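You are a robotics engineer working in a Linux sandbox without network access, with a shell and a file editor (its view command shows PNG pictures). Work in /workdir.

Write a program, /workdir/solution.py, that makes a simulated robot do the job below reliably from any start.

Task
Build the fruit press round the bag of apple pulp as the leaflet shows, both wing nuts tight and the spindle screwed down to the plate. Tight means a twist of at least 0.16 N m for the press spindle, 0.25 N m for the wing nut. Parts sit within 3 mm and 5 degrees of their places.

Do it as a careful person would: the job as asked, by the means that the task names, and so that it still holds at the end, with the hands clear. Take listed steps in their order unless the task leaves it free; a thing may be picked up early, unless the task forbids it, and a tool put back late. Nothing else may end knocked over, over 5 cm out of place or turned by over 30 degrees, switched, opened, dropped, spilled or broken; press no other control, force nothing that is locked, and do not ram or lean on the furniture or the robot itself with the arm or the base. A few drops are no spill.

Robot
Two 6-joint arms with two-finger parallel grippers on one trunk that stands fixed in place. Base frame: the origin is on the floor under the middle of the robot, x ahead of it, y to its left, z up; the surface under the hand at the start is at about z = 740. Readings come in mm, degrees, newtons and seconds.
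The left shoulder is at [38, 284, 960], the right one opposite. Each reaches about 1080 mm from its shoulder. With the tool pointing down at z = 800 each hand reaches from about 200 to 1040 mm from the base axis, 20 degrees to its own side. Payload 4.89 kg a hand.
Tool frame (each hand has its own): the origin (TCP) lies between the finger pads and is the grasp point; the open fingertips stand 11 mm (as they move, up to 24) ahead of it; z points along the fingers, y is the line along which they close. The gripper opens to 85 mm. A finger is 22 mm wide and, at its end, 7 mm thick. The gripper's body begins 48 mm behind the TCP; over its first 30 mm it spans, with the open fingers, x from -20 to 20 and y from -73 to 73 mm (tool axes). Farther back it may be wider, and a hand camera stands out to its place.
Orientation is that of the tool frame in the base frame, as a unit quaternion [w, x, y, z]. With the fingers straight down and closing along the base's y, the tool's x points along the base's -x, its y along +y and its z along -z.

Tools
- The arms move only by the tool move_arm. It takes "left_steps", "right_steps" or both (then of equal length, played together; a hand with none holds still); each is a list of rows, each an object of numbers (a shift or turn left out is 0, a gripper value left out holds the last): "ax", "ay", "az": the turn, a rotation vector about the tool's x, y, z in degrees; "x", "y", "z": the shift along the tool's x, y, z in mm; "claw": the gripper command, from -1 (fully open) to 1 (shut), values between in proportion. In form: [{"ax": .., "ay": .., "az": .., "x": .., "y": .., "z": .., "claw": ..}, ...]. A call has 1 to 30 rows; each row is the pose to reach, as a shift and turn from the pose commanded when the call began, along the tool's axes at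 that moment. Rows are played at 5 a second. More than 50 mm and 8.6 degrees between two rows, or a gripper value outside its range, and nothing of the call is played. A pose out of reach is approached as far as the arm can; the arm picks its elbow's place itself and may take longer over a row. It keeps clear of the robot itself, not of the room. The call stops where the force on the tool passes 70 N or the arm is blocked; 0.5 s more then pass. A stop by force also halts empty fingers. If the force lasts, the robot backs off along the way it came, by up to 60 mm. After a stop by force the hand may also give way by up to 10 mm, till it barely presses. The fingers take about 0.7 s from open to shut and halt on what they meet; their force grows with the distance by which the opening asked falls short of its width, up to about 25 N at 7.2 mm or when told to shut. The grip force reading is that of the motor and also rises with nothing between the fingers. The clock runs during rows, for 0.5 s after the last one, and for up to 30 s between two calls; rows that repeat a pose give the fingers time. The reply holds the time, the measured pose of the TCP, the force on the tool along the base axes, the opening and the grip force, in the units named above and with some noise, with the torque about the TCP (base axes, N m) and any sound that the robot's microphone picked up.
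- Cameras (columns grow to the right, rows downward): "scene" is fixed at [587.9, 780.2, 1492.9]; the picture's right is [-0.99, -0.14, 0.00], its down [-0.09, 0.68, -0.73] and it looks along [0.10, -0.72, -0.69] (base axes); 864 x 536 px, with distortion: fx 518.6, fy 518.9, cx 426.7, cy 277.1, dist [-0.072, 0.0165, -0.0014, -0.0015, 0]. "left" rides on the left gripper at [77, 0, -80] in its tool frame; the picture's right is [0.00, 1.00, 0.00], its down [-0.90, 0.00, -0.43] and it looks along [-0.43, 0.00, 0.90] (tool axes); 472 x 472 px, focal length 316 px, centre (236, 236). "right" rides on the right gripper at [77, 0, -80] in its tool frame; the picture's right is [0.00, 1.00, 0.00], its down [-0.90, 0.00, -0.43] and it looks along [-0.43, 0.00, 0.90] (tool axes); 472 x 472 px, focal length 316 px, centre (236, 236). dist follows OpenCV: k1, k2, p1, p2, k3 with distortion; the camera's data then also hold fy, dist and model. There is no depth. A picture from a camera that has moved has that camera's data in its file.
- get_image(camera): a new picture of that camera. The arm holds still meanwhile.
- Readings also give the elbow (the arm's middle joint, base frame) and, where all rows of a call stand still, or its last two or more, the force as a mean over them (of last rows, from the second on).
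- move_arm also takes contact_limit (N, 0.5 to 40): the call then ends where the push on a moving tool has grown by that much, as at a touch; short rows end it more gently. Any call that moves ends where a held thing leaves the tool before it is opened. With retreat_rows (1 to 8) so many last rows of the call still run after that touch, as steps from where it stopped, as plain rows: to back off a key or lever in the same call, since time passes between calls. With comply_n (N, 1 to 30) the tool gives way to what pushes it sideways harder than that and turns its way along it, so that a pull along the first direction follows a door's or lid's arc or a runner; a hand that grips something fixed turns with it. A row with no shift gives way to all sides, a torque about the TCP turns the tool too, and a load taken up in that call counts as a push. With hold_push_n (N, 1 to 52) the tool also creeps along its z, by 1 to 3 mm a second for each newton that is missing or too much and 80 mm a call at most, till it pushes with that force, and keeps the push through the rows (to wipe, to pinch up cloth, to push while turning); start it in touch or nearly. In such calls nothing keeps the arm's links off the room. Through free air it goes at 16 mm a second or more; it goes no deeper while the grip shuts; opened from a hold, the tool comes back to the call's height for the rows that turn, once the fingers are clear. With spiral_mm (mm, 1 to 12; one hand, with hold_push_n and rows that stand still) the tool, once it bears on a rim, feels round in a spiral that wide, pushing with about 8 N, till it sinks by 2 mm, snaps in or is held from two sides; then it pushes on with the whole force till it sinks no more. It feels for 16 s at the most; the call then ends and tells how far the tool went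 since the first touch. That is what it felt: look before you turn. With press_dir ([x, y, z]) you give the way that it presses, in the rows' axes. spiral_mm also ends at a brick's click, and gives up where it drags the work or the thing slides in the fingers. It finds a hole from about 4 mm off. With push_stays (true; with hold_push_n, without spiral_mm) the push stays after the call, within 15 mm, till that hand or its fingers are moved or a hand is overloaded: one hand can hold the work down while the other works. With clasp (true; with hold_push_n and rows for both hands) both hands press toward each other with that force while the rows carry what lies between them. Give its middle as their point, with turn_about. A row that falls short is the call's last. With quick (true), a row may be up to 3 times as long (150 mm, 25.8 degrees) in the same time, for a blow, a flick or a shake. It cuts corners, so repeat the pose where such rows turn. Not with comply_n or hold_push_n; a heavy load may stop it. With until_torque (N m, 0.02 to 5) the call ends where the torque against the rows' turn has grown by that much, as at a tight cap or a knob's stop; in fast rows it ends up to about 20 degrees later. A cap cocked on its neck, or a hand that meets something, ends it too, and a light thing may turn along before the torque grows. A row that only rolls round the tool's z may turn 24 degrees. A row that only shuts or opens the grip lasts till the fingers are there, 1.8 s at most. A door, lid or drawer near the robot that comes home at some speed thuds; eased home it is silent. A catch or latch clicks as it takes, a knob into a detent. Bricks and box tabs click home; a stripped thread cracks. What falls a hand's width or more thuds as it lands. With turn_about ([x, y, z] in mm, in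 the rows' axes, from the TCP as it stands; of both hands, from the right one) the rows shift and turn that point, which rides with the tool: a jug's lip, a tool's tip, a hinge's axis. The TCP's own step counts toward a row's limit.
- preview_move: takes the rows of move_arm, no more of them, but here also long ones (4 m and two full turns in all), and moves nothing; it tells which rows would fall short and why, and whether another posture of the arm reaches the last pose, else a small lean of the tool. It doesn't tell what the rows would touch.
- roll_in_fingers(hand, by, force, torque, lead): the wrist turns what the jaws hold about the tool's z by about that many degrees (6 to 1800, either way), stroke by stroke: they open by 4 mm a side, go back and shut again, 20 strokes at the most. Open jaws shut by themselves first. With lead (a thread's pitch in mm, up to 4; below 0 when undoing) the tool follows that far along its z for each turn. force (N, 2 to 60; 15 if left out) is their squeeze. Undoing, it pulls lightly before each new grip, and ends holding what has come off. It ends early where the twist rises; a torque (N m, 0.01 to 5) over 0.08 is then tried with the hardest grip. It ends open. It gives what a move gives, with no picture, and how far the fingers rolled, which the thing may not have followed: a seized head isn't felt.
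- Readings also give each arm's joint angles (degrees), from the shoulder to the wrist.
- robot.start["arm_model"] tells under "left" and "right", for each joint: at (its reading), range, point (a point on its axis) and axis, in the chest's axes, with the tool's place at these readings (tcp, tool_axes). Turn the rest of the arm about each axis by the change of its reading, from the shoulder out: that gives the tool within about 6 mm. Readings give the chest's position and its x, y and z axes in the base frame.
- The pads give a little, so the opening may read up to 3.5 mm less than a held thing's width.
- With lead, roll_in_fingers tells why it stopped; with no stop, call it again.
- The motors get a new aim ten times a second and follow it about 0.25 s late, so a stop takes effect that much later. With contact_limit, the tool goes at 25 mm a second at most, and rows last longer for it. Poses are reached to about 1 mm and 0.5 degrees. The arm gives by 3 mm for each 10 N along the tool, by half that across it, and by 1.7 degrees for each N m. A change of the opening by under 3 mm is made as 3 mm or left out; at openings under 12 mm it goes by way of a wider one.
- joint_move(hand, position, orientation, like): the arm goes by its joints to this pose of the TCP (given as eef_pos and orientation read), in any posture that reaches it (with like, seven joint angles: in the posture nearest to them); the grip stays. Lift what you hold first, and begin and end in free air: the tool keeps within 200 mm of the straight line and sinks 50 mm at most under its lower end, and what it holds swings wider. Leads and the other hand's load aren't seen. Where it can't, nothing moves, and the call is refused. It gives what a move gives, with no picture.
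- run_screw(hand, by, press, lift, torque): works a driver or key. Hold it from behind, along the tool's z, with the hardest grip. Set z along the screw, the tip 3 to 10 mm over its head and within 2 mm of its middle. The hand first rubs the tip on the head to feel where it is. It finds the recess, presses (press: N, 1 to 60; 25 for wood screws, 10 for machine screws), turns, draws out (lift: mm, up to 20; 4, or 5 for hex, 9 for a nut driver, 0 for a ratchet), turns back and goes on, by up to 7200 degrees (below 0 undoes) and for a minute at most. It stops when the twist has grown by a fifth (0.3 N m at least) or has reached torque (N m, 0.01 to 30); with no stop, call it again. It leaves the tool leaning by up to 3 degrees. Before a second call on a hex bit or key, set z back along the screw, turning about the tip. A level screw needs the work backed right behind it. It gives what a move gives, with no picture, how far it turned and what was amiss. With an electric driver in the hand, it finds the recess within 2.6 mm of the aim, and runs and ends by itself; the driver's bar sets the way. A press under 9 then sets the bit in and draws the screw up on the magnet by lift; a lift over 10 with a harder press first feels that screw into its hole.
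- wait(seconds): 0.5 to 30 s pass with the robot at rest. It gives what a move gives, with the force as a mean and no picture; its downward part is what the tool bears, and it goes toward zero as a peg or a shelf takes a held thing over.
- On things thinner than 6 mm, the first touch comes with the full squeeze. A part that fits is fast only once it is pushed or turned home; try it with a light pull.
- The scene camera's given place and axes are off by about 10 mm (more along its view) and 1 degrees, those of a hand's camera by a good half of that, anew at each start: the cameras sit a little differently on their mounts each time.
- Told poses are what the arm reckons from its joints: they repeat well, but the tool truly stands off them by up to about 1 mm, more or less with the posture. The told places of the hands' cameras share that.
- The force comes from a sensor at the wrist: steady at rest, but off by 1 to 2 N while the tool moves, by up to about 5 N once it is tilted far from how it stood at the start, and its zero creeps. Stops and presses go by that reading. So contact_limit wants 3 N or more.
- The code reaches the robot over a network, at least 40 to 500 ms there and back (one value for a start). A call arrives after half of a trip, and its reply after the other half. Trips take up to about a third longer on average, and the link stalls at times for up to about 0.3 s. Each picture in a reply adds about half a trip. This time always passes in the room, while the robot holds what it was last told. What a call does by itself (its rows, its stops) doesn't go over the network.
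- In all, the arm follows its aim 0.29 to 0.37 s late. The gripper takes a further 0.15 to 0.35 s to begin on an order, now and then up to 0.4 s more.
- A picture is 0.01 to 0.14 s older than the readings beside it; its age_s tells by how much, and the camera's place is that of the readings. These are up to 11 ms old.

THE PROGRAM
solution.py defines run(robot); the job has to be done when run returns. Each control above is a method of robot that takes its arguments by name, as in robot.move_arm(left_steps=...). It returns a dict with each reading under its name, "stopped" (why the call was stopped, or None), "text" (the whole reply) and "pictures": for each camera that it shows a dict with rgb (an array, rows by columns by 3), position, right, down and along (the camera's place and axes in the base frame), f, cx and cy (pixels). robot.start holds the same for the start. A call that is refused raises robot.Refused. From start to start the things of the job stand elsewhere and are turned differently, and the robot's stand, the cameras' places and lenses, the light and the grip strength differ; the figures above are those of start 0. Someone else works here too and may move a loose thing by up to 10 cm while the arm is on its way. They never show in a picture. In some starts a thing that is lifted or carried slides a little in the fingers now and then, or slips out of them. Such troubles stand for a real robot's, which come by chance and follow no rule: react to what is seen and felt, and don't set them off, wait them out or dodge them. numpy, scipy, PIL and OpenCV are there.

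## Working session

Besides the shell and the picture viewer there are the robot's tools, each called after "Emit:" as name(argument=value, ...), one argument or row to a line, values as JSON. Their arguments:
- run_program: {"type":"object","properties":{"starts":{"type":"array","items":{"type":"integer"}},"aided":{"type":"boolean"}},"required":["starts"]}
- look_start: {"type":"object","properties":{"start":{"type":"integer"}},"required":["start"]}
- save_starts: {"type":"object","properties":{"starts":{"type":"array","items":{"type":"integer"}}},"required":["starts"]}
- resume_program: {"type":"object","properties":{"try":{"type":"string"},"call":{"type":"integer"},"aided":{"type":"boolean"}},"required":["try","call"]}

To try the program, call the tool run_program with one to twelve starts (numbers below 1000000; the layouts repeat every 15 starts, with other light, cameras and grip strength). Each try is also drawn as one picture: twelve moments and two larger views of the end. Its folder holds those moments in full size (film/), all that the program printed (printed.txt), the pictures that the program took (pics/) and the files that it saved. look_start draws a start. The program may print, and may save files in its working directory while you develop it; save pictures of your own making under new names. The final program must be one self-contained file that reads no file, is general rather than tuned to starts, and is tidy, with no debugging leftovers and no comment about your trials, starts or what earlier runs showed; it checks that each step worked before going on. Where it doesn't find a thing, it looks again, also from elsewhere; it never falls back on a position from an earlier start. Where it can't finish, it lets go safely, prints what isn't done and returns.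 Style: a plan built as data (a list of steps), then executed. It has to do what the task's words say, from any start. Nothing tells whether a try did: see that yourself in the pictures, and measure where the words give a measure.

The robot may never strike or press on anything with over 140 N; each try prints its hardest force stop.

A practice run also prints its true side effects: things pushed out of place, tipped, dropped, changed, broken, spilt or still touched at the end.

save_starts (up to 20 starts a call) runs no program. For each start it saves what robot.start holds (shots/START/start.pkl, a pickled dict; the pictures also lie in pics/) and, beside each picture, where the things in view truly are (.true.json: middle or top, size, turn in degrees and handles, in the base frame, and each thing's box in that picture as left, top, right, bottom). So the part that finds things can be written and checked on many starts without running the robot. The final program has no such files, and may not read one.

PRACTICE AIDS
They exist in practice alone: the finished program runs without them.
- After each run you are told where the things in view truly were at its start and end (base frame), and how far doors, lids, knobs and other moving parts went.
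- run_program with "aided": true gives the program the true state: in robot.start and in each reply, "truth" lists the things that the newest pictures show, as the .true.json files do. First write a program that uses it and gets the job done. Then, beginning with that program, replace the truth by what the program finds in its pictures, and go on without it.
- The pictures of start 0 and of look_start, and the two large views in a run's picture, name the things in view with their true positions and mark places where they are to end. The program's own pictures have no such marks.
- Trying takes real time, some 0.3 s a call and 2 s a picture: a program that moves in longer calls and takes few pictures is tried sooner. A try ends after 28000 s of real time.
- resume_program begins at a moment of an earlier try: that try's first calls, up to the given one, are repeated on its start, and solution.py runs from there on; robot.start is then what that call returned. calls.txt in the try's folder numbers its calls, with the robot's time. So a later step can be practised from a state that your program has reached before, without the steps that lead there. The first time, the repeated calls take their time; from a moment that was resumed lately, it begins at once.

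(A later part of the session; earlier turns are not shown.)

```bash
cd /workdir/dev; cat p4_see.py p6_arm.py
```

```text
# ---------------------------------------------------------------- finding the parts

@dataclass(eq=False)
class Part:
    kind: str
    pose: np.ndarray


def marks_of(kind, eye):
    """The edges of a part that a camera at the eye can expect to see, in the part's frame."""
    edges = pan_edges(eye) if kind == "pan" else Edges()
    for solid in SHAPES[kind][{"pan": 5, "spindle": 2}.get(kind, 0):]:
        solid.outline(eye, edges)
    if kind == "spindle":
        edges.ring([0, 0, 97.5], 8, 24, ANY)
        edges.ring([0, 0, 95.3], 9.9, 24, ANY)
        for side in unit(np.cross(Z, eye)) * [[-1], [1]]:
            edges.line(5.7 * side + 40 * Z, 5.7 * side + 76 * Z, 6, side, ANY)
    if kind == "beam":
        for side in (-1, 1):
            edges.ring([side * POST, 0, 15], 4.75, 10, ANY)
    return edges


def model_of(group, others=(), frame=None):
    """The edges of parts that move as one, less those that they or the others hide.

    They are given in `frame`, or else in the frame of the first part.
    """
    frame = group[0].pose if frame is None else frame
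    near = [other for other in others if other not in group and norm(other.pose[:3, 3] - frame[:3, 3]) < 260]
    places = {part: inverse(frame) @ part.pose for part in [*group, *near]}

    def model(eye):
        edges = Edges()
        for part in group:
            place = places[part]
            marks = marks_of(part.kind, carry(inverse(place), eye))
            shown = np.arange(len(marks.points))
            for other, other_place in places.items():
                slack = -0.5 if other not in group else 1.5 if other.kind == "pan" else 0.4
                points, lens = carry(inverse(other_place) @ place, marks.points), carry(inverse(other_place), eye)
                for solid in SHAPES[other.kind]:
                    shown = shown[~solid.hides(lens, points[shown], slack)]
            edges.add(carry(place, marks.points[shown]), marks.along[shown] @ place[:3, :3].T, marks.out[shown] @ place[:3, :3].T, marks.kind[shown])
        return edges
    return model


def mask_gripper(picture, mount, opening):
    """Mark the pixels that the fingers cover."""
    onboard = Picture(picture.rgb, mount, picture.focal, picture.centre)
    for solid in finger_solids(round(opening)):
        cv2.fillConvexPoly(picture.clear, cv2.convexHull(onboard.project(solid.corners).clip(-3000, 3000).astype(np.int32)), 0)
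    picture.clear[-32:] = 0


def table_tint(pictures):
    """The table's red and blue against its green in one camera, as logarithms."""
    pixels = np.log(np.vstack([picture.rgb[:300:4, ::4].reshape(-1, 3) for picture in pictures]) + 4)
    tints = pixels[:, [0, 2]] - pixels[:, 1:2]
    return np.median(tints[(tints < -0.08).all(1)], 0)


def colour_maps(picture):
    """For each colour, where the picture shows it."""
    pixels = np.log(cv2.GaussianBlur(picture.rgb, (0, 0), 0.6) + 4)
    red, blue = np.moveaxis(pixels[..., [0, 2]] - pixels[..., 1:2] - picture.tint, 2, 0)
    green = (red < 0.12) & (abs(blue) < 0.12)
    light = pixels.mean(2) - np.median(pixels[..., 1][green] if green.sum() > 500 else pixels[..., 1])
    return {"green": green, "white": (red > 0.1) & (red < 0.34) & (blue > 0.08) & (light > -0.25),
            "wood": (red > 0.18) & (red < 0.56) & (blue < 0.04) & (blue > -0.4) & (light > -0.6) & ((blue < -0.1) | (light > -0.3)),
            "orange": (red > 0.6) | ((red > 0.45) & (blue > -0.06) & (light > -0.3)),
            "brown": (red > 0.28) & (red < 0.65) & (blue > -0.1) & (light < -0.3)}


CELL, CORNER, CELLS = 1.5, np.array([540.0, -750.0]), (440, 1120)
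FLAT = turn(X * 90) @ shift(z=-46)


@dataclass
class Look:
    """How a kind of part may lie, and the colours of level cuts through it there."""
    kind: str
    rest: np.ndarray
    period: float
    cuts: tuple
    freedom: tuple = LEVEL


LOOKS = [Look("pan", np.eye(4), 360, ((48, "orange"),)),
         Look("hoop", np.eye(4), 0, ((15.5, "white"),), LEVEL_ROUND),
         Look("plate", np.eye(4), 0, ((12.5, "wood"), (42.5, "white")), LEVEL_ROUND),
         Look("bag", shift(z=3), 180, ((60, "wood"),), (5, 5, 3, 0, 0, 10)),
         Look("beam", np.eye(4), 180, ((14.5, "orange"),)),
         Look("spindle", shift(z=6), 180, ((94, "brown"), (102.5, "white"))),
         Look("stave", np.eye(4), 180, ((91.5, "wood"), (75, "wood"), (2, "wood")), (5, 5, 5, 0, 0, 10)),
         Look("stave", shift(z=5) @ FLAT, 180, ((9.5, "wood"),), (5, 5, 5, 5, 10, 20)),
         Look("nut", np.eye(4), 180, ((11.5, "white"), (19.5, "white")))]
COUNTS = {"stave": 8, "nut": 2}


class Survey:
    """What a set of pictures from above says about level cuts through the work table."""

    def __init__(self, pictures):
        self.pictures = pictures
        self.colours = [colour_maps(picture) for picture in pictures]
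        pixels = np.stack(np.meshgrid(*[np.arange(n) + 0.5 for n in pictures[0].grey.shape[::-1]]), -1)
        self.weights = [np.float32(np.clip((-picture.rays(pixels)[..., 2] - 0.55) / 0.25, 0, 1) * picture.clear) for picture in pictures]
        self.green = self.cut(0, "green")
        _, labels, stats, _ = cv2.connectedComponentsWithStats(cv2.erode(np.uint8(self.green > 0.6), np.ones((3, 3))))
        self.table = np.zeros(CELLS, np.uint8)
        cv2.fillConvexPoly(self.table, cv2.convexHull(cv2.findNonZero(np.uint8(labels == 1 + stats[1:, 4].argmax()))), 1)

    def cut(self, height, colour):
        """For each cell at this height over the table, the share of the pictures that show the colour there."""
        total = np.zeros((*CELLS, 2), np.float32)
        for picture, colours, weight in zip(self.pictures, self.colours, self.weights):
            frame = np.stack([Y * CELL, X * CELL, np.r_[CORNER, TABLE + height] - picture.eye], 1)
            lens = np.array([[picture.focal, 0, picture.centre[0] - 0.5], [0, picture.focal, picture.centre[1] - 0.5], Z])
            total += cv2.warpPerspective(np.dstack([colours[colour] * weight, weight]), lens @ picture.pose[:3, :3].T @ frame,
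                                         CELLS[::-1], flags=cv2.INTER_LINEAR | cv2.WARP_INVERSE_MAP)
        return total[..., 0] / np.maximum(total[..., 1], 0.6)

    def guesses(self, look, count):
        """Poses at which the cuts agree best with the look, each with its score."""
        solids = SHAPES[look.kind]
        radius = max(norm(carry(look.rest, solid.corners)[:, :2]).max() for solid in solids)
        span = np.arange(-int(radius / CELL) - 7, int(radius / CELL) + 8) * CELL
        best, best_yaw = np.zeros((2, *CELLS), np.float32)
        stencils = []
        for height, colour in look.cuts:
            cells = carry(inverse(look.rest), np.stack(np.meshgrid(span, span, [height], indexing="ij"), -1)[:, :, 0])
            inside = np.float32(np.any([solid.holds(cells, 0.3) for solid in solids], 0))
            around = cv2.dilate(inside, disc(5)) - cv2.dilate(inside, disc(1))
            stencils.append((self.cut(height, colour), inside / inside.sum() - around / around.sum()))
        for yaw in np.arange(0, look.period or 1, min(15, 260 / radius)):
            spin = cv2.getRotationMatrix2D((len(span) // 2,) * 2, yaw, 1)
            score = np.mean([cv2.filter2D(cut, -1, cv2.warpAffine(stencil, spin, stencil.shape)) for cut, stencil in stencils], 0)
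            best_yaw[score > best] = yaw
            best = np.maximum(best, score)
        best *= self.table
        rows, columns = np.nonzero((best == cv2.dilate(best, disc(6))) & (best > 0.15))
        peaks = sorted(zip(best[rows, columns], rows, columns), reverse=True)[:count]
        return [(score, stand(*(CORNER + CELL * np.array([i, j])), TABLE, best_yaw[i, j]) @ look.rest) for score, i, j in peaks]

    def views_of(self, pose, count=6):
        """The pictures that show a place from nearest."""
        place = pose[:3, 3]
        showing = [picture for picture in self.pictures if picture.shows(picture.project(place))]
        return sorted(showing, key=lambda picture: norm(picture.eye - place))[:count]

    def find(self, kind, count, known):
        """Up to `count` parts of this kind that are not among the known ones."""
        found = []
        for look in (look for look in LOOKS if look.kind == kind):
            for score, guess in self.guesses(look, 2 * COUNTS.get(kind, 1) + 3):
                part = Part(kind, guess)
                if score > 0.2 and not any(overlap(part, other) > 0.5 for other in known):
                    views = self.views_of(guess)
                    part.pose, _ = fit_edges(views, model_of([part], known), guess, look.freedom, (6, 4, 3))
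                    part.pose, share = fit_edges(views, model_of([part], known), part.pose, look.freedom, (3, 2, 1.5))
                    if share > 0.4 and score * share > 0.16:
                        found.append((share + 0.5 * score, part))
        parts = []
        for _, part in sorted(found, key=lambda entry: -entry[0]):
            if len(parts) < count and not any(overlap(part, other) > 0.15 for other in parts + known):
                parts.append(part)
        return parts

    def find_press(self, press):
        """The pose of a partly built press: near where it was, or else where the pan shows now."""
        before, options = press[0].pose, []
        model = model_of(press)
        for guess in [before] + [guess for _, guess in self.guesses(LOOKS[0], 2)]:
            guess = stand(*guess[:2, 3], TABLE, yaw_of(before) + wrap(yaw_of(guess) - yaw_of(before), 180))
            options.append(fit_edges(self.views_of(guess), model, guess, LEVEL, (8, 6, 4, 3, 2, 1.5)))
            if options[-1][1] > 0.45:
                break
        return max(options, key=lambda option: option[1])[0]

    def find_near(self, seat, known):
        """A part that lies in this place, or a little over or beside it; or None."""
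        views, best, best_share = self.views_of(seat.pose), None, 0.4
        model = model_of([seat], known)
        for offset in [(0, 0, z) for z in (0, 8, 16, 24)] + [(*heading(angle)[:2] * 7, z) for angle in range(0, 360, 60) for z in (0, 20)]:
            pose, share = fit_edges(views, model, seat.pose @ shift(*offset), (5, 5, 5, 4, 4, 8), (6, 4, 3, 2, 1.5))
            if share > best_share + 0.05:
                best, best_share = Part(seat.kind, pose), share
            if best_share > 0.7:
                break
        return best

    def clutter(self, parts):
        """Heights over the table of what is neither bare table nor one of the parts."""
        unknown = np.uint8(self.green < 0.15) & self.table
        for part in parts:
            if part.kind != "spindle" or lean_of(part.pose) > 20:
                unknown[cv2.dilate(np.uint8(height_map([part]) > 0), disc(8 if part.kind == "pan" else 3)) > 0] = 0
        unknown = np.uint8(ndimage.binary_fill_holes(cv2.morphologyEx(unknown, cv2.MORPH_OPEN, disc(3))))
        count, labels, stats, _ = cv2.connectedComponentsWithStats(unknown)
        white, depth = self.cut(15, "white"), cv2.distanceTransform(unknown, cv2.DIST_L2, 3) * CELL
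        heights = np.zeros(CELLS, np.float32)
        for label in range(1, count):
            cells, area = labels == label, stats[label, 4] * CELL ** 2
            if area > 30000 or stats[label, 1] + stats[label, 3] > CELLS[0] - 10:
                heights[cells] = np.minimum(25 + 1.5 * depth[cells], 300)
            else:
                heights[cells] = 23 if area > 14000 or white[cells].mean() > 0.4 else 41
        return heights


def disc(radius):
    return cv2.getStructuringElement(cv2.MORPH_ELLIPSE, (2 * radius + 1,) * 2)


@functools.lru_cache(maxsize=None)
def skin_of(kind, step):
    return np.vstack([solid.skin(step) for solid in SHAPES[kind]])


def overlap(part, other):
    """The share of a part's surface that lies inside another part."""
    if norm(part.pose[:3, 3] - other.pose[:3, 3]) > 250:
        return 0.0
    points = carry(inverse(other.pose) @ part.pose, skin_of(part.kind, 6))
    return float(np.any([solid.holds(points, 1.0) for solid in SHAPES[other.kind]], 0).mean())


def cells_of(points):
    """Row and column of the map cells under these points."""
    index = np.round((points[..., :2] - CORNER) / CELL).astype(int)
    return index[..., 0].clip(0, CELLS[0] - 1), index[..., 1].clip(0, CELLS[1] - 1)


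def cell_distances(pose):
    x, y = (CORNER[k] + CELL * np.arange(CELLS[k]) - pose[k, 3] for k in (0, 1))
    return np.hypot(x[:, None], y)


def height_map(parts):
    """The height of the parts over each cell of the table."""
    heights = np.zeros(CELLS, np.float32)
    for part in parts:
        points = carry(part.pose, skin_of(part.kind, 2))
        np.maximum.at(heights, cells_of(points), points[:, 2] - TABLE)
    return cv2.morphologyEx(heights, cv2.MORPH_CLOSE, np.ones((2, 2)))


# ---------------------------------------------------------------- the arms

class Arm:
    """One arm with its gripper and camera, commanded by poses in the base frame."""

    def __init__(self, robot, hand):
        self.robot, self.hand = robot, hand
        self.mount = self.tint = None
        self.part = self.held = self.grasp = self.origin = None
        self.read(robot.start)
        self.aim = self.pose

    def read(self, reply):
        w, *xyz = reply[f"{self.hand}_orientation"]
        self.pose = shift(*reply[f"{self.hand}_eef_pos"])
        self.pose[:3, :3] = Rotation.from_quat([*xyz, w]).as_matrix()
        self.force = np.array(reply.get(f"{self.hand}_mean force", reply[f"{self.hand}_force"]), float)
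        self.twist = reply[f"{self.hand}_wrist_torque"][2]
        self.opening = reply[f"{self.hand}_opening"]
        self.stopped = reply.get("stopped")
        DEV.reply(self, reply)  #dev

    def send(self, rows, end, **options):
        """Play rows that end at this pose; tells whether they ran to their end."""
        self.read(self.robot.move_arm(**{f"{self.hand}_steps": rows}, **options))
        self.aim = self.pose if self.stopped or "hold_push_n" in options else end
        if self.part:
            self.part.pose = self.pose @ self.held
            if self.opening < self.grasp.width - 5.5:
                kind, self.part = self.part.kind, None
                raise Trouble(f"the {kind} has left the fingers")
        return not self.stopped

    def play(self, poses, opening=None, **options):
        while poses:
            count = sum(1 for _ in itertools.takewhile(lambda pose: gap(self.aim, pose)[1] < 170, poses[:30]))
            changes = [inverse(self.aim) @ pose for pose in poses[:count]]
            rows = [dict(zip(("x", "y", "z", "ax", "ay", "az"), np.r_[change[:3, 3], rotvec(change)].round(3).tolist())) for change in changes]
            if opening is not None:
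                rows[0]["claw"] = claw(opening)
            if not self.send(rows, poses[count - 1], **options):
                return False
            poses = poses[count:]
        return True

    def line(self, goal, step=15, **options):
        return self.play(between(self.aim, goal, step, 5) + [goal], **options)

    def move(self, poses, opening=None):
        """Go through free air."""
        distance, angle = gap(self.aim, self.pose)
        if distance > 1.5 or angle > 1:
            self.aim = self.pose
        arrived = self.play(between(self.aim, poses[0], 25) + poses[1:] + poses[-1:], opening)
        distance, angle = gap(self.pose, poses[-1])
        if not arrived or distance > 8 or angle > 4:
            DEV.log("   MOVE FAILED", arrived, distance, angle, self.stopped, self.pose[:3, 3], poses[-1][:3, 3], self.force, self.opening)  #dev
            raise Trouble(f"the {self.hand} arm did not get where it was sent")

    def place(self, goal):
        """Go the short way through free air to a pose, and correct what the joints say is left."""
        self.move(between(self.aim, goal, 12, 4))
        for _ in range(2):
            distance, angle = gap(self.pose, goal)
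            if distance > 1.1 or angle > 0.6:
                self.aim = self.pose
                self.play([goal, goal])

    def grip(self, opening):
        self.send([{"claw": claw(opening)}], self.aim)

    def roll(self, angle, sink=0.0, step=20.0, **options):
        """Turn about the fingers' axis, clockwise as seen from the wrist, and follow along it."""
        if abs(self.rolled + angle) > MAX_ROLL:
            raise Trouble(f"the {self.hand} wrist cannot roll so far")
        shares = np.linspace(0, 1, int(np.clip(np.ceil(abs(angle) / step), 1, 30)) + 1)[1:].tolist()
        rows = [{"az": angle * share, "z": sink * share} for share in shares]
        return self.send(rows, self.aim @ shift(z=sink) @ turn(Z * angle), **options)

    def rest(self):
        self.read(self.robot.wait(seconds=0.5))

    def steady_twist(self, count=4):
        """The twist about the vertical, as a mean of several readings."""
        readings = []
        for _ in range(count):
            self.rest()
            readings.append(self.twist)
        return float(np.mean(readings))

    @property
    def rolled(self):
        """How far the wrist stands clockwise of its middle."""
        return float(solve_arm(self.hand, self.aim)[0][5] * ROLL_SENSE[self.hand])

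    def points(self, opening=None):
        opening = self.opening if opening is None else opening
        return tool_points(opening, self.part.kind, self.held) if self.part else tool_points(opening)

    def snap(self):
        shot = self.robot.get_image(camera=self.hand)["pictures"][self.hand]
        shot = DEV.snap(self)  #dev:replace
        return shot

    def develop(self, shot):
        """A picture with the camera's true pose, the fingers masked out."""
        told = shift(*shot["position"])
        told[:3, :3] = Rotation.from_matrix(np.stack([shot["right"], shot["down"], shot["along"]], 1)).as_matrix()
        picture = Picture(shot["rgb"], told @ inverse(CAMERA_MOUNT) @ self.mount, shot["f"], (shot["cx"], shot["cy"]), self.tint)
        mask_gripper(picture, self.mount, self.opening)
        return picture

    def picture(self):
        return self.develop(self.snap())


def claw(opening):
    return float(np.clip(1 - 2 * opening / 85, -1, 1))


def mirrored(hand, pose):
    return MIRROR[hand] @ pose @ MIRROR[hand]


def parking(hand):
    return mirrored(hand, shift(520, 560, 1080) @ pointing())


def survey_poses(hand, number):
    """Tool poses from which one hand sees its half of the table; each round has others."""
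    poses = []
    aside, spin, height = [(0, 0, 1060), (-100, -50, 1045), (-50, -110, 1050)][number]
    for radius, yaw, tilt, sides in ((0, 0, 5, (690, 470, 250, 30)), (790, 75, 0, (60, 260, 480, 700)), (885, 150, 12, (700, 480, 260, 60))):
        for y in np.clip(np.add(sides, aside), 0, None):
            x = ARM_FOOT[0] + np.sqrt(radius ** 2 - (y - ARM_FOOT[1]) ** 2) if radius else 660 + aside / 2
            swing = np.degrees(np.arctan2(y - ARM_FOOT[1], x - ARM_FOOT[0])) if radius else 0
            poses.append(mirrored(hand, shift(x, y, height) @ turn(Z * swing) @ turn(-Y * tilt) @ pointing(yaw + spin)))
    return [pose for pose in poses if joints_for(hand, pose) is not None]
```

```bash
cd /workdir/dev; cat p1_base.py p2_edges.py p3_parts.py
```

```text
"""Builds the fruit press: pan, bag, eight staves, hoop, plate, beam, two wing nuts, spindle.

Units are mm, degrees, N and N m; poses are 4 x 4 matrices in the robot's base frame.
"""
import functools
import itertools
from dataclasses import dataclass, field

import cv2
import numpy as np
from scipy import ndimage
from scipy.spatial import ConvexHull
from scipy.spatial.transform import Rotation

TABLE = 740.0
HANDS = ("left", "right")
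X, Y, Z = np.eye(3)


class Trouble(Exception):
    """A step did not go as planned."""


# ---------------------------------------------------------------- geometry

def turn(vector):
    """The pose that turns by a rotation vector in degrees."""
    pose = np.eye(4)
    angle = float(np.linalg.norm(vector))
    if angle > 1e-9:
        pose[:3, :3] = cv2.Rodrigues(np.radians(np.asarray(vector, float)))[0]
    return pose


def shift(x=0.0, y=0.0, z=0.0):
    pose = np.eye(4)
    pose[:3, 3] = x, y, z
    return pose


def stand(x, y, z, yaw=0.0):
    """An upright pose."""
    return shift(x, y, z) @ turn(Z * yaw)


def inverse(pose):
    return np.linalg.inv(pose)


def carry(pose, points):
    return np.asarray(points, float) @ pose[:3, :3].T + pose[:3, 3]


def rotvec(pose):
    return np.degrees(Rotation.from_matrix(pose[:3, :3]).as_rotvec())


def heading(degrees):
    angle = np.radians(degrees)
    return np.stack([np.cos(angle), np.sin(angle), 0 * angle], -1)


def yaw_of(pose):
    return float(np.degrees(np.arctan2(pose[1, 0], pose[0, 0])))


def lean_of(pose):
    return float(np.degrees(np.arccos(np.clip(pose[2, 2], -1, 1))))


def wrap(angle, period=360.0):
    return (angle + period / 2) % period - period / 2


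def norm(vectors):
    return np.linalg.norm(vectors, axis=-1)


def unit(vectors):
    return vectors / np.maximum(norm(vectors), 1e-9)[..., None]


def gap(a, b):
    """Distance and angle between two poses."""
    cosine = (np.trace(a[:3, :3].T @ b[:3, :3]) - 1) / 2
    return float(norm(a[:3, 3] - b[:3, 3])), float(np.degrees(np.arccos(np.clip(cosine, -1, 1))))


def between(a, b, step, angle_step=7.0):
    """Poses on the straight way from a to b, without a."""
    distance, angle = gap(a, b)
    count = max(1, int(np.ceil(max(distance / step, angle / angle_step))))
    swing = rotvec(inverse(a) @ b)
    return [shift(*(b[:3, 3] - a[:3, 3]) * k / count) @ a @ turn(swing * k / count) for k in range(1, count + 1)]


def pointing(yaw=0.0, tilt=0.0, roll=0.0):
    """The tool pointing down, its camera behind the heading `yaw`; `tilt` swings the fingers ahead."""
    return turn(Z * yaw) @ turn(-Y * tilt) @ turn(X * roll) @ np.diag([-1.0, 1.0, -1.0, 1.0])


# ---------------------------------------------------------------- kinematics

ARM_FOOT = np.array([60.0, 420.0, 960.0])
UPPER_ARM, FOREARM, WRIST_SIDE, WRIST_AHEAD, TOOL_LENGTH = 425.0, 392.0, 134.0, 100.0, 242.0
MAX_STRETCH = 809.0
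MAX_ROLL = 168.0
MIRROR = {"left": np.eye(4), "right": np.diag([1.0, -1.0, 1.0, 1.0])}


def solve_arm(hand, pose):
    """Joint angles for a tool pose, and the stretch from shoulder to wrist that it takes."""
    pose = MIRROR[hand] @ pose @ MIRROR[hand]
    (xx, _, zx, px), (xy, _, zy, py), (xz, _, zz, pz) = pose[:3].tolist()
    wx, wy, wz = px - TOOL_LENGTH * zx - ARM_FOOT[0], py - TOOL_LENGTH * zy - ARM_FOOT[1], pz - TOOL_LENGTH * zz - ARM_FOOT[2]
    swing = np.arctan2(wy, wx) + np.arcsin(min(1.0, WRIST_SIDE / np.hypot(wx, wy)))
    c, s = np.cos(swing), np.sin(swing)
    z_out, z_side, x_out, x_side = zx * c + zy * s, zy * c - zx * s, xx * c + xy * s, xy * c - xx * s
    pitch = np.arctan2(-z_out, -zz)
    a_out, a_up = np.cos(pitch), -np.sin(pitch)
    out, up = wx * c + wy * s - WRIST_AHEAD * a_out, wz - WRIST_AHEAD * a_up
    stretch = np.hypot(out, up)
    elbow = np.arccos(max(-1.0, min(1.0, (stretch ** 2 - UPPER_ARM ** 2 - FOREARM ** 2) / (2 * UPPER_ARM * FOREARM))))
    shoulder = np.arctan2(out, up) - np.arctan2(FOREARM * np.sin(elbow), UPPER_ARM + FOREARM * np.cos(elbow))
    across = -a_up * z_side * x_out + (a_up * z_out - a_out * zz) * x_side + a_out * z_side * xz
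    roll = np.arctan2(-across, -(x_out * a_out + xz * a_up))
    return np.degrees([-swing, shoulder, elbow, shoulder + elbow - pitch, np.arccos(max(-1.0, min(1.0, -z_side))), roll]), stretch


def joints_for(hand, pose, spare=0.0):
    """Joint angles for a tool pose, or None where it is out of reach or has less than `spare` mm or degrees left."""
    joints, stretch = solve_arm(hand, pose)
    fine = 260 < stretch <= MAX_STRETCH - spare and abs(joints[5]) <= MAX_ROLL - spare and abs(joints[4] - 90) < 65 - spare and joints[3] < 260 - spare
    return joints if fine else None


def arm_shape(hand, joints):
    """The tool pose for these joint angles, and the arm's corners from the shoulder to the wrist."""
    swing, shoulder, elbow, wrist, side, roll = np.radians(joints)
    out, left = np.array([np.cos(swing), -np.sin(swing), 0]), np.array([np.sin(swing), np.cos(swing), 0])
    bend = ARM_FOOT + UPPER_ARM * (np.sin(shoulder) * out + np.cos(shoulder) * Z) - 7 * left
    first = bend + FOREARM * (np.sin(shoulder + elbow) * out + np.cos(shoulder + elbow) * Z)
    second = first - (WRIST_SIDE - 7) * left
    pitch = shoulder + elbow - wrist
    ahead, down = np.cos(pitch) * out - np.sin(pitch) * Z, -np.sin(pitch) * out - np.cos(pitch) * Z
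    third = second + WRIST_AHEAD * ahead
    z = np.sin(side) * down - np.cos(side) * left
    x = -np.cos(roll) * ahead - np.sin(roll) * (np.sin(side) * left + np.cos(side) * down)
    pose = np.eye(4)
    pose[:3] = np.stack([x, np.cross(z, x), z, third + TOOL_LENGTH * z], 1)
    return MIRROR[hand] @ pose @ MIRROR[hand], carry(MIRROR[hand], [bend, first, second, third])


# ---------------------------------------------------------------- pictures and edge fitting

CAMERA_MOUNT = shift(77, 0, -80) @ turn(-Y * 25.5) @ turn(Z * 90)


def sample(image, uv):
    """Bilinear values of an image at pixel positions (the first pixel's middle is 0.5, 0.5)."""
    uv = np.clip(np.nan_to_num(np.asarray(uv, np.float32)), -50, 4000) - 0.5
    flat = uv.reshape(-1, 2)
    rows = -(-len(flat) // 512)
    grid = np.zeros((max(rows, 1) * 512, 2), np.float32)
    grid[:len(flat)] = flat
    values = cv2.remap(image, grid.reshape(-1, 512, 2), None, cv2.INTER_LINEAR, borderMode=cv2.BORDER_REPLICATE)
    return values.reshape(-1, *image.shape[2:])[:len(flat)].reshape(uv.shape[:-1] + image.shape[2:])


class Picture:
    """One hand camera picture with the camera's pose."""

    def __init__(self, rgb, pose, focal, centre, tint=None):
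        self.rgb = np.asarray(rgb, np.float32)
        self.grey = self.rgb.mean(2)
        self.pose, self.focal, self.centre, self.tint = pose, focal, np.asarray(centre, float), tint
        self.clear = np.ones(self.grey.shape, np.float32)

    @property
    def eye(self):
        return self.pose[:3, 3]

    def project(self, points):
        local = (np.asarray(points, float) - self.eye) @ self.pose[:3, :3]
        return self.centre + self.focal * local[..., :2] / np.maximum(local[..., 2:], 1e-3)

    def rays(self, uv):
        flat = (np.asarray(uv, float) - self.centre) / self.focal
        return unit(np.concatenate([flat, np.ones_like(flat[..., :1])], -1) @ self.pose[:3, :3].T)

    def on_level(self, uv, height):
        rays = self.rays(uv)
        return self.eye + rays * (height - self.eye[2]) / np.minimum(rays[..., 2:], -1e-3)

    def shows(self, uv):
        """Which pixel positions lie in the picture and off the gripper."""
        inside = ((uv > 3) & (uv < np.array(self.grey.shape[::-1]) - 3)).all(-1)
        return inside & (sample(self.clear, uv) > 0.5)


ANY, BRIGHT, DARK, WARM, RIDGE = range(5)


class Edges:
    """Sample points on a model's edges: place, direction, the way out, and what the inner side looks like."""

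    def __init__(self):
        self.points, self.along, self.out = np.zeros((3, 0, 3))
        self.kind = np.zeros(0, int)

    def add(self, points, along, out, kind, keep=True):
        points = np.atleast_2d(points)
        keep = np.broadcast_to(keep, len(points))
        self.points = np.vstack([self.points, points[keep]])
        self.along = np.vstack([self.along, np.broadcast_to(along, points.shape)[keep]])
        self.out = np.vstack([self.out, np.broadcast_to(out, points.shape)[keep]])
        self.kind = np.r_[self.kind, np.broadcast_to(kind, len(points))[keep]]

    def line(self, a, b, count, out, kind):
        self.add(np.linspace(a, b, count), unit(np.subtract(b, a, dtype=float)), out, kind)

    def ring(self, centre, radius, count, kind, keep=None):
        """A level circle; `keep` picks points from their places and outward directions."""
        out = heading(np.arange(count) * 360.0 / count)
        points = np.asarray(centre, float) + radius * out
        self.add(points, np.cross(Z, out), out, kind, True if keep is None else keep(points, out))


def match_edges(picture, edges, pose, reach):
    """For each model point the nearest fitting picture edge: its pixel, the normal, and whether one was found."""
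    points = carry(pose, edges.points)
    uv = picture.project(points)
    along = unit(picture.project(points + 0.1 * edges.along @ pose[:3, :3].T) - uv)
    normal = np.stack([-along[:, 1], along[:, 0]], 1)
    outward = ((picture.project(points + 0.1 * edges.out @ pose[:3, :3].T) - uv) * normal).sum(1)
    normal *= np.where(outward < 0, -1, 1)[:, None]
    steps = np.arange(-reach - 3.5, reach + 3.51, 0.25)
    across = uv[:, None] + normal[:, None] * steps[:, None]
    profile = np.mean([sample(picture.rgb, across + along[:, None] * k) for k in (-1, 0, 1)], 0)
    slope = ndimage.gaussian_filter1d(profile, 3, axis=1, order=1) * 4
    crest = ndimage.gaussian_filter1d(profile[..., :2].mean(2), 4, axis=1, order=2) * -16
    answers = [norm(slope) / np.sqrt(3), -slope.mean(2), slope.mean(2), slope[..., 1] - slope[..., 0], crest]
    answer = np.choose(edges.kind[:, None], answers)
    peak = np.zeros(answer.shape, bool)
    peak[:, 1:-1] = (answer[:, 1:-1] >= answer[:, :-2]) & (answer[:, 1:-1] > answer[:, 2:]) & (answer[:, 1:-1] > 2.5)
    merit = np.where(peak & (abs(steps) <= reach), np.sqrt(abs(answer)) * np.exp(-0.5 * (steps / reach) ** 2), 0)
    best, row = np.clip(merit.argmax(1), 1, len(steps) - 2), np.arange(len(uv))
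    before, at, after = answer[row, best - 1], answer[row, best], answer[row, best + 1]
    offset = steps[best] + 0.25 * np.clip(0.5 * (before - after) / np.minimum(before - 2 * at + after, -1e-6), -1, 1)
    shown = picture.shows(uv) & picture.shows(uv + 2 * normal) & picture.shows(uv - 2 * normal)
    return uv + normal * offset[:, None], normal, shown & (merit.max(1) > 0), shown


LEVEL = (5.0, 5.0, 0.0, 0.0, 0.0, 10.0)
LEVEL_ROUND = (5.0, 5.0, 0.0, 0.0, 0.0, 0.0)


def nudge(pose, change):
    return pose @ shift(*change[:3]) @ turn(change[3:])


def fit_edges(pictures, model, pose, freedom=LEVEL, reaches=(4, 3, 2, 1.5)):
    """Move a model till its edges lie on the pictures' edges.

    `model` gives the edges for an eye in the model's frame; `freedom` is how far each of the six
    coordinates may be expected to be off. Returns the pose and the share of the edges that was found.
    """
    freedom = np.array(freedom, float)
    free = np.flatnonzero(freedom)
    change = np.zeros(6)
    share = 0.0
    for reach in reaches:
        here = nudge(pose, change)
        found, shown = [], 0
        for picture in pictures:
            edges = model(carry(inverse(here), picture.eye))
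            if len(edges.points):
                uv, normal, hit, seen = match_edges(picture, edges, here, reach)
                found.append((picture, edges.points[hit], uv[hit], normal[hit]))
                shown += seen.sum()
        if sum(len(entry[1]) for entry in found) < 8:
            return here, 0.0

        def misses(values):
            moved = nudge(pose, values)
            return np.concatenate([((p.project(carry(moved, points)) - uv) * normal).sum(1) for p, points, uv, normal in found])

        for _ in range(4):
            miss = misses(change)
            slopes = np.stack([(misses(change + 0.01 * np.eye(6)[k]) - miss) / 0.01 for k in free], 1)
            weight = 1 / (1 + (miss / (0.25 * reach)) ** 2)
            stiffness = slopes.T @ (slopes * weight[:, None]) + np.diag(1 / freedom[free] ** 2)
            change[free] -= np.linalg.solve(stiffness, slopes.T @ (miss * weight) + change[free] / freedom[free] ** 2)
        share = float((abs(misses(change)) < 0.8).sum() / max(shown, 1))
    return nudge(pose, change), share


def fits_better(picture, edges, pose, rival):
    """By how much a pose fits a picture better than its rival, judged by those edges alone that tell the two apart."""
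    shares = []
    for one, other in ((pose, rival), (rival, pose)):
        uv, normal, hit, shown = match_edges(picture, edges, one, 1.5)
        here, there = picture.project(carry(one, edges.points)), picture.project(carry(other, edges.points))
        telling = shown & (abs(((there - here) * normal).sum(1)) > 2.5)
        shares.append((telling & hit & (abs(((uv - here) * normal).sum(1)) < 1)).sum() / (telling.sum() + 4))
    return shares[0] - shares[1]


def pad_edges(_eye):
    """The edges of the two open finger pads in the tool frame."""
    edges = Edges()
    for side in (-1, 1):
        face = side * 42.6
        edges.line([-11, face, -24.2], [-11, face, 4], 24, -side * Y, DARK)
        edges.line([-5, face, 11], [7, face, 11], 8, Z, DARK)
        edges.line([11, face + side * 1.37, -24.2], [11, face + side * 1.37, 6], 20, side * Y, DARK)
        edges.line([11, face + side * 6.52, -24.2], [11, face + side * 6.52, -8], 12, -side * Y, DARK)
        edges.line([-11, face + side * 0.4, -26.24], [-11, face + side * 1.2, -26.24], 2, -Z, DARK)
    return edges


def find_mount(shots):
    """The camera's true pose on the tool, from where the open pads stand in its pictures."""
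    picture = Picture(np.median([shot["rgb"] for shot in shots], 0), CAMERA_MOUNT, shots[0]["f"], (shots[0]["cx"], shots[0]["cy"]))
    span = 36
    grey = np.pad(cv2.GaussianBlur(np.minimum(picture.grey, 110), (0, 0), 1.2), 2 * span, mode="edge")
    edges = pad_edges(None)
    guesses = []
    for depth, roll in itertools.product(range(-16, 17, 2), (-1.2, 0, 1.2)):
        picture.pose = nudge(CAMERA_MOUNT, [0, 0, depth, 0, 0, roll])
        uv = picture.project(edges.points)
        out = unit(picture.project(edges.points + 0.1 * edges.out) - uv)
        score = 0
        for sign in (1, -1):
            for u, v in np.round(uv + 2.5 * sign * out + span).astype(int):
                score = score + sign * grey[v:v + 2 * span + 1, u:u + 2 * span + 1]
        down, right = np.array(np.unravel_index(score.argmax(), score.shape)) - span
        guesses.append((score.max(), [-0.32 * right, -0.32 * down, depth, 0, 0, roll]))
    picture.pose = nudge(CAMERA_MOUNT, max(guesses)[1])
    tool, share = fit_edges([picture], pad_edges, np.eye(4), (8, 8, 8, 3, 3, 3), (5, 4, 3, 2, 1.5, 1.2))
    return inverse(tool) @ picture.pose, share


SOCKET_RADIUS, SOCKET_TOP, PAN_FLOOR, PAN_RADIUS = 53.0, 65.1, 50.0, 85.3


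def socket_pose(pan, number):
    """Where a stave's foot stands in this socket: x along its width, y across it."""
    return pan @ turn(Z * (22.5 + 45 * number)) @ shift(SOCKET_RADIUS, 0, PAN_FLOOR) @ turn(Z * 90)


def pan_edges(eye):
    edges = Edges()
    for number in range(8):
        mouth = socket_pose(np.eye(4), number) @ shift(z=SOCKET_TOP - PAN_FLOOR)
        for side in (-1, 1):
            edges.line(*carry(mouth, [[-12.5, side * 6.5, 0], [12.5, side * 6.5, 0]]), 6, mouth[:3, 1], RIDGE)
            edges.line(*carry(mouth, [[side * 16.6, -2.3, 0], [side * 16.6, 2.3, 0]]), 2, mouth[:3, 0], RIDGE)
    edges.ring([0, 0, 61.5], PAN_RADIUS, 72, WARM,
               lambda points, out: (((points - eye) * out).sum(1) > 0) & (abs(out[:, 1]) > 0.24) & (out[:, 1] > -0.97))
    return edges


# ---------------------------------------------------------------- shapes of the parts

class Solid:
    """A convex body given by its corners, with an optional bore along the z axis."""

    def __init__(self, corners, bore=0.0, step=3.0, least=1):
        self.corners, self.bore = np.asarray(corners, float), bore
        hull = ConvexHull(self.corners)
        self.planes = np.unique(hull.equations.round(5), axis=0)
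        self.triangles = self.corners[hull.simplices]
        points, along, faces = [], [], []
        for face, (triangle, neighbours) in enumerate(zip(hull.simplices, hull.neighbors)):
            for k, other in enumerate(neighbours):
                a, b = self.corners[np.delete(triangle, k)]
                if other > face and hull.equations[face, :3] @ hull.equations[other, :3] < 0.9999:
                    count = max(least, round(norm(b - a) / step))
                    points += [a + (b - a) * (i + 0.5) / count for i in range(count)]
                    along += [unit(b - a)] * count
                    faces += [hull.equations[[face, other], :3]] * count
        self.points, self.along, self.faces = np.array(points), np.array(along), np.array(faces)

    def outline(self, eye, edges):
        """Add the rim of the body and its sharp edges as seen from the eye."""
        facing = (self.faces * (eye - self.points)[:, None]).sum(2) > 0
        sharp = self.faces.prod(1).sum(1) < 0.5
        edges.add(self.points, self.along, self.faces.sum(1), ANY, (facing.sum(1) == 1) | (facing.all(1) & sharp))
        if self.bore:
            edges.ring([0, 0, self.corners[:, 2].max()], self.bore, int(8 + self.bore), ANY)

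    def hides(self, eye, points, slack=0.4):
        """Which of the points lie in or behind the body."""
        start = points @ self.planes[:, :3].T + self.planes[:, 3] + slack
        rate = (eye - points) @ self.planes[:, :3].T
        crossing = -start / np.where(abs(rate) < 1e-9, 1e-9, rate)
        enter, leave = np.where(rate < 0, crossing, 0).max(1).clip(0), np.where(rate >= 0, crossing, 1).min(1).clip(None, 1)
        hidden = enter < leave
        if self.bore:
            radii = [norm((points + (eye - points) * part[:, None])[:, :2]) for part in (enter, leave)]
            hidden &= np.maximum(*radii) > self.bore + slack
        return hidden

    def holds(self, points, slack=0.0):
        inside = (points @ self.planes[:, :3].T + self.planes[:, 3]).max(-1) <= slack
        return inside & (norm(points[..., :2]) >= self.bore - slack)

    def skin(self, step):
        """Points all over the surface, about a step apart."""
        points = []
        for a, b, c in self.triangles:
            count = int(max(norm(b - a), norm(c - a), norm(c - b)) / step * 1.5) + 1
            i, j = np.triu_indices(count + 1)
            points.append(a + np.outer(i, b - a) / count + np.outer(j - i, c - a) / count)
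        points = np.vstack(points)
        points = points[norm(points[:, :2]) >= self.bore]
        return points[np.unique(np.round(points / step * 1.4), axis=0, return_index=True)[1]]


def box(xs, ys, zs):
    return Solid(list(itertools.product(xs, ys, zs)), least=7)


def lathe(profile, pose=np.eye(4), oval=1.0, bore=0.0):
    """A body of revolution from (radius, height) pairs."""
    sides = 48 if profile[0][0] > 12 else 24
    rings = [heading(np.arange(sides) * 360 / sides) * [radius, radius * oval, 0] + height * Z for radius, height in profile]
    return Solid(carry(pose, np.vstack(rings)), bore)


def wing(side):
    return Solid([(side * x, y, z) for x, z in ((7, 2), (10.8, 5), (18.5, 12.2), (19.2, 16), (18.5, 20), (16, 19.7), (7, 11.5)) for y in (-1.9, 1.9)], step=2)


POST, STUD_TOP = 100.5, 189.0
SHAPES = {
    "pan": [lathe([(PAN_RADIUS - 4, 44), (PAN_RADIUS, 61.5)], bore=PAN_RADIUS - 4), lathe([(PAN_RADIUS - 4, 44), (PAN_RADIUS - 4, PAN_FLOOR)]),
            box((-114, -82), (-13, 13), (40, 50)), box((82, 114), (-13, 13), (40, 50)), box((-12, 12), (-106, -80), (44, 58))]
    + [lathe([(7, 50), (7, 165)], shift(side * POST)) for side in (-1, 1)]
    + [lathe([(4, 165), (4, STUD_TOP)], shift(side * POST)) for side in (-1, 1)],
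    "bag": [lathe([(31, 0), (36, 7), (37, 16), (37, 46), (35, 57), (28, 66)], oval=0.77)],
    "stave": [box((-14.7, 14.7), (-4.85, 4.85), (0.3, 91.7))],
    "hoop": [lathe([(64.5, 0), (61.5, 16)], bore=45.5)],
    "plate": [lathe([(41, 0), (41, 13)]), lathe([(15, 13), (15, 41.5), (13.5, 43)])],
    "beam": [box((-115, 115), (-12, 12), (0, 15)), lathe([(18, 0), (18, 22)], bore=6.25)],
    "nut": [lathe([(8.8, 0), (7.65, 11.8)], bore=4.1), wing(-1), wing(1)],
    "spindle": [lathe([(5.7, 0), (5.7, 36)]), lathe([(5.7, 36), (5.7, 78.5)]), lathe([(9.9, 78.5), (9.9, 95.3), (8, 97.5)]),
                lathe([(3.9, -43.7), (5.6, -43), (6.3, -41.3), (6.3, 41.3), (5.6, 43), (3.9, 43.7)], shift(z=88) @ turn(Y * 90))],
}


def finger_tip(opening):
    """How far the fingertips stand ahead of the TCP."""
    return float(np.interp(opening, [0, 30, 60, 85], [24, 23.6, 18.8, 11]))


@functools.lru_cache(maxsize=None)
def finger_solids(opening):
    tip, face = finger_tip(opening), opening / 2
    solids = []
    for side in (-1, 1):
        layers = [[(8, face, face + 7, tip), (11, face, face + 10, tip - 5), (11, face, face + 14, tip - 12), (11, face, face + 16, tip - 38)],
                  [(14, face + 6, face + 22, tip - 37), (20, face + 3, face + 33, tip - 46), (20, 8, 56 + 0.22 * opening, -58), (20, 8, 56 + 0.22 * opening, -90)]]
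        for layer in layers:
            solids.append(Solid([(sign * x, side * y, z) for x, *ys, z in layer for y in ys for sign in (-1, 1)], step=99))
    return solids


HAND_SOLIDS = [box((-20, 20), (-40, 40), (-100, -48)), lathe([(42, -230), (42, -88)]),
               box((68, 102), (-17, 17), (-117, -79)), box((30, 90), (-12, 12), (-135, -100)), box((-55, -30), (-20, 20), (-119, -82))]
```

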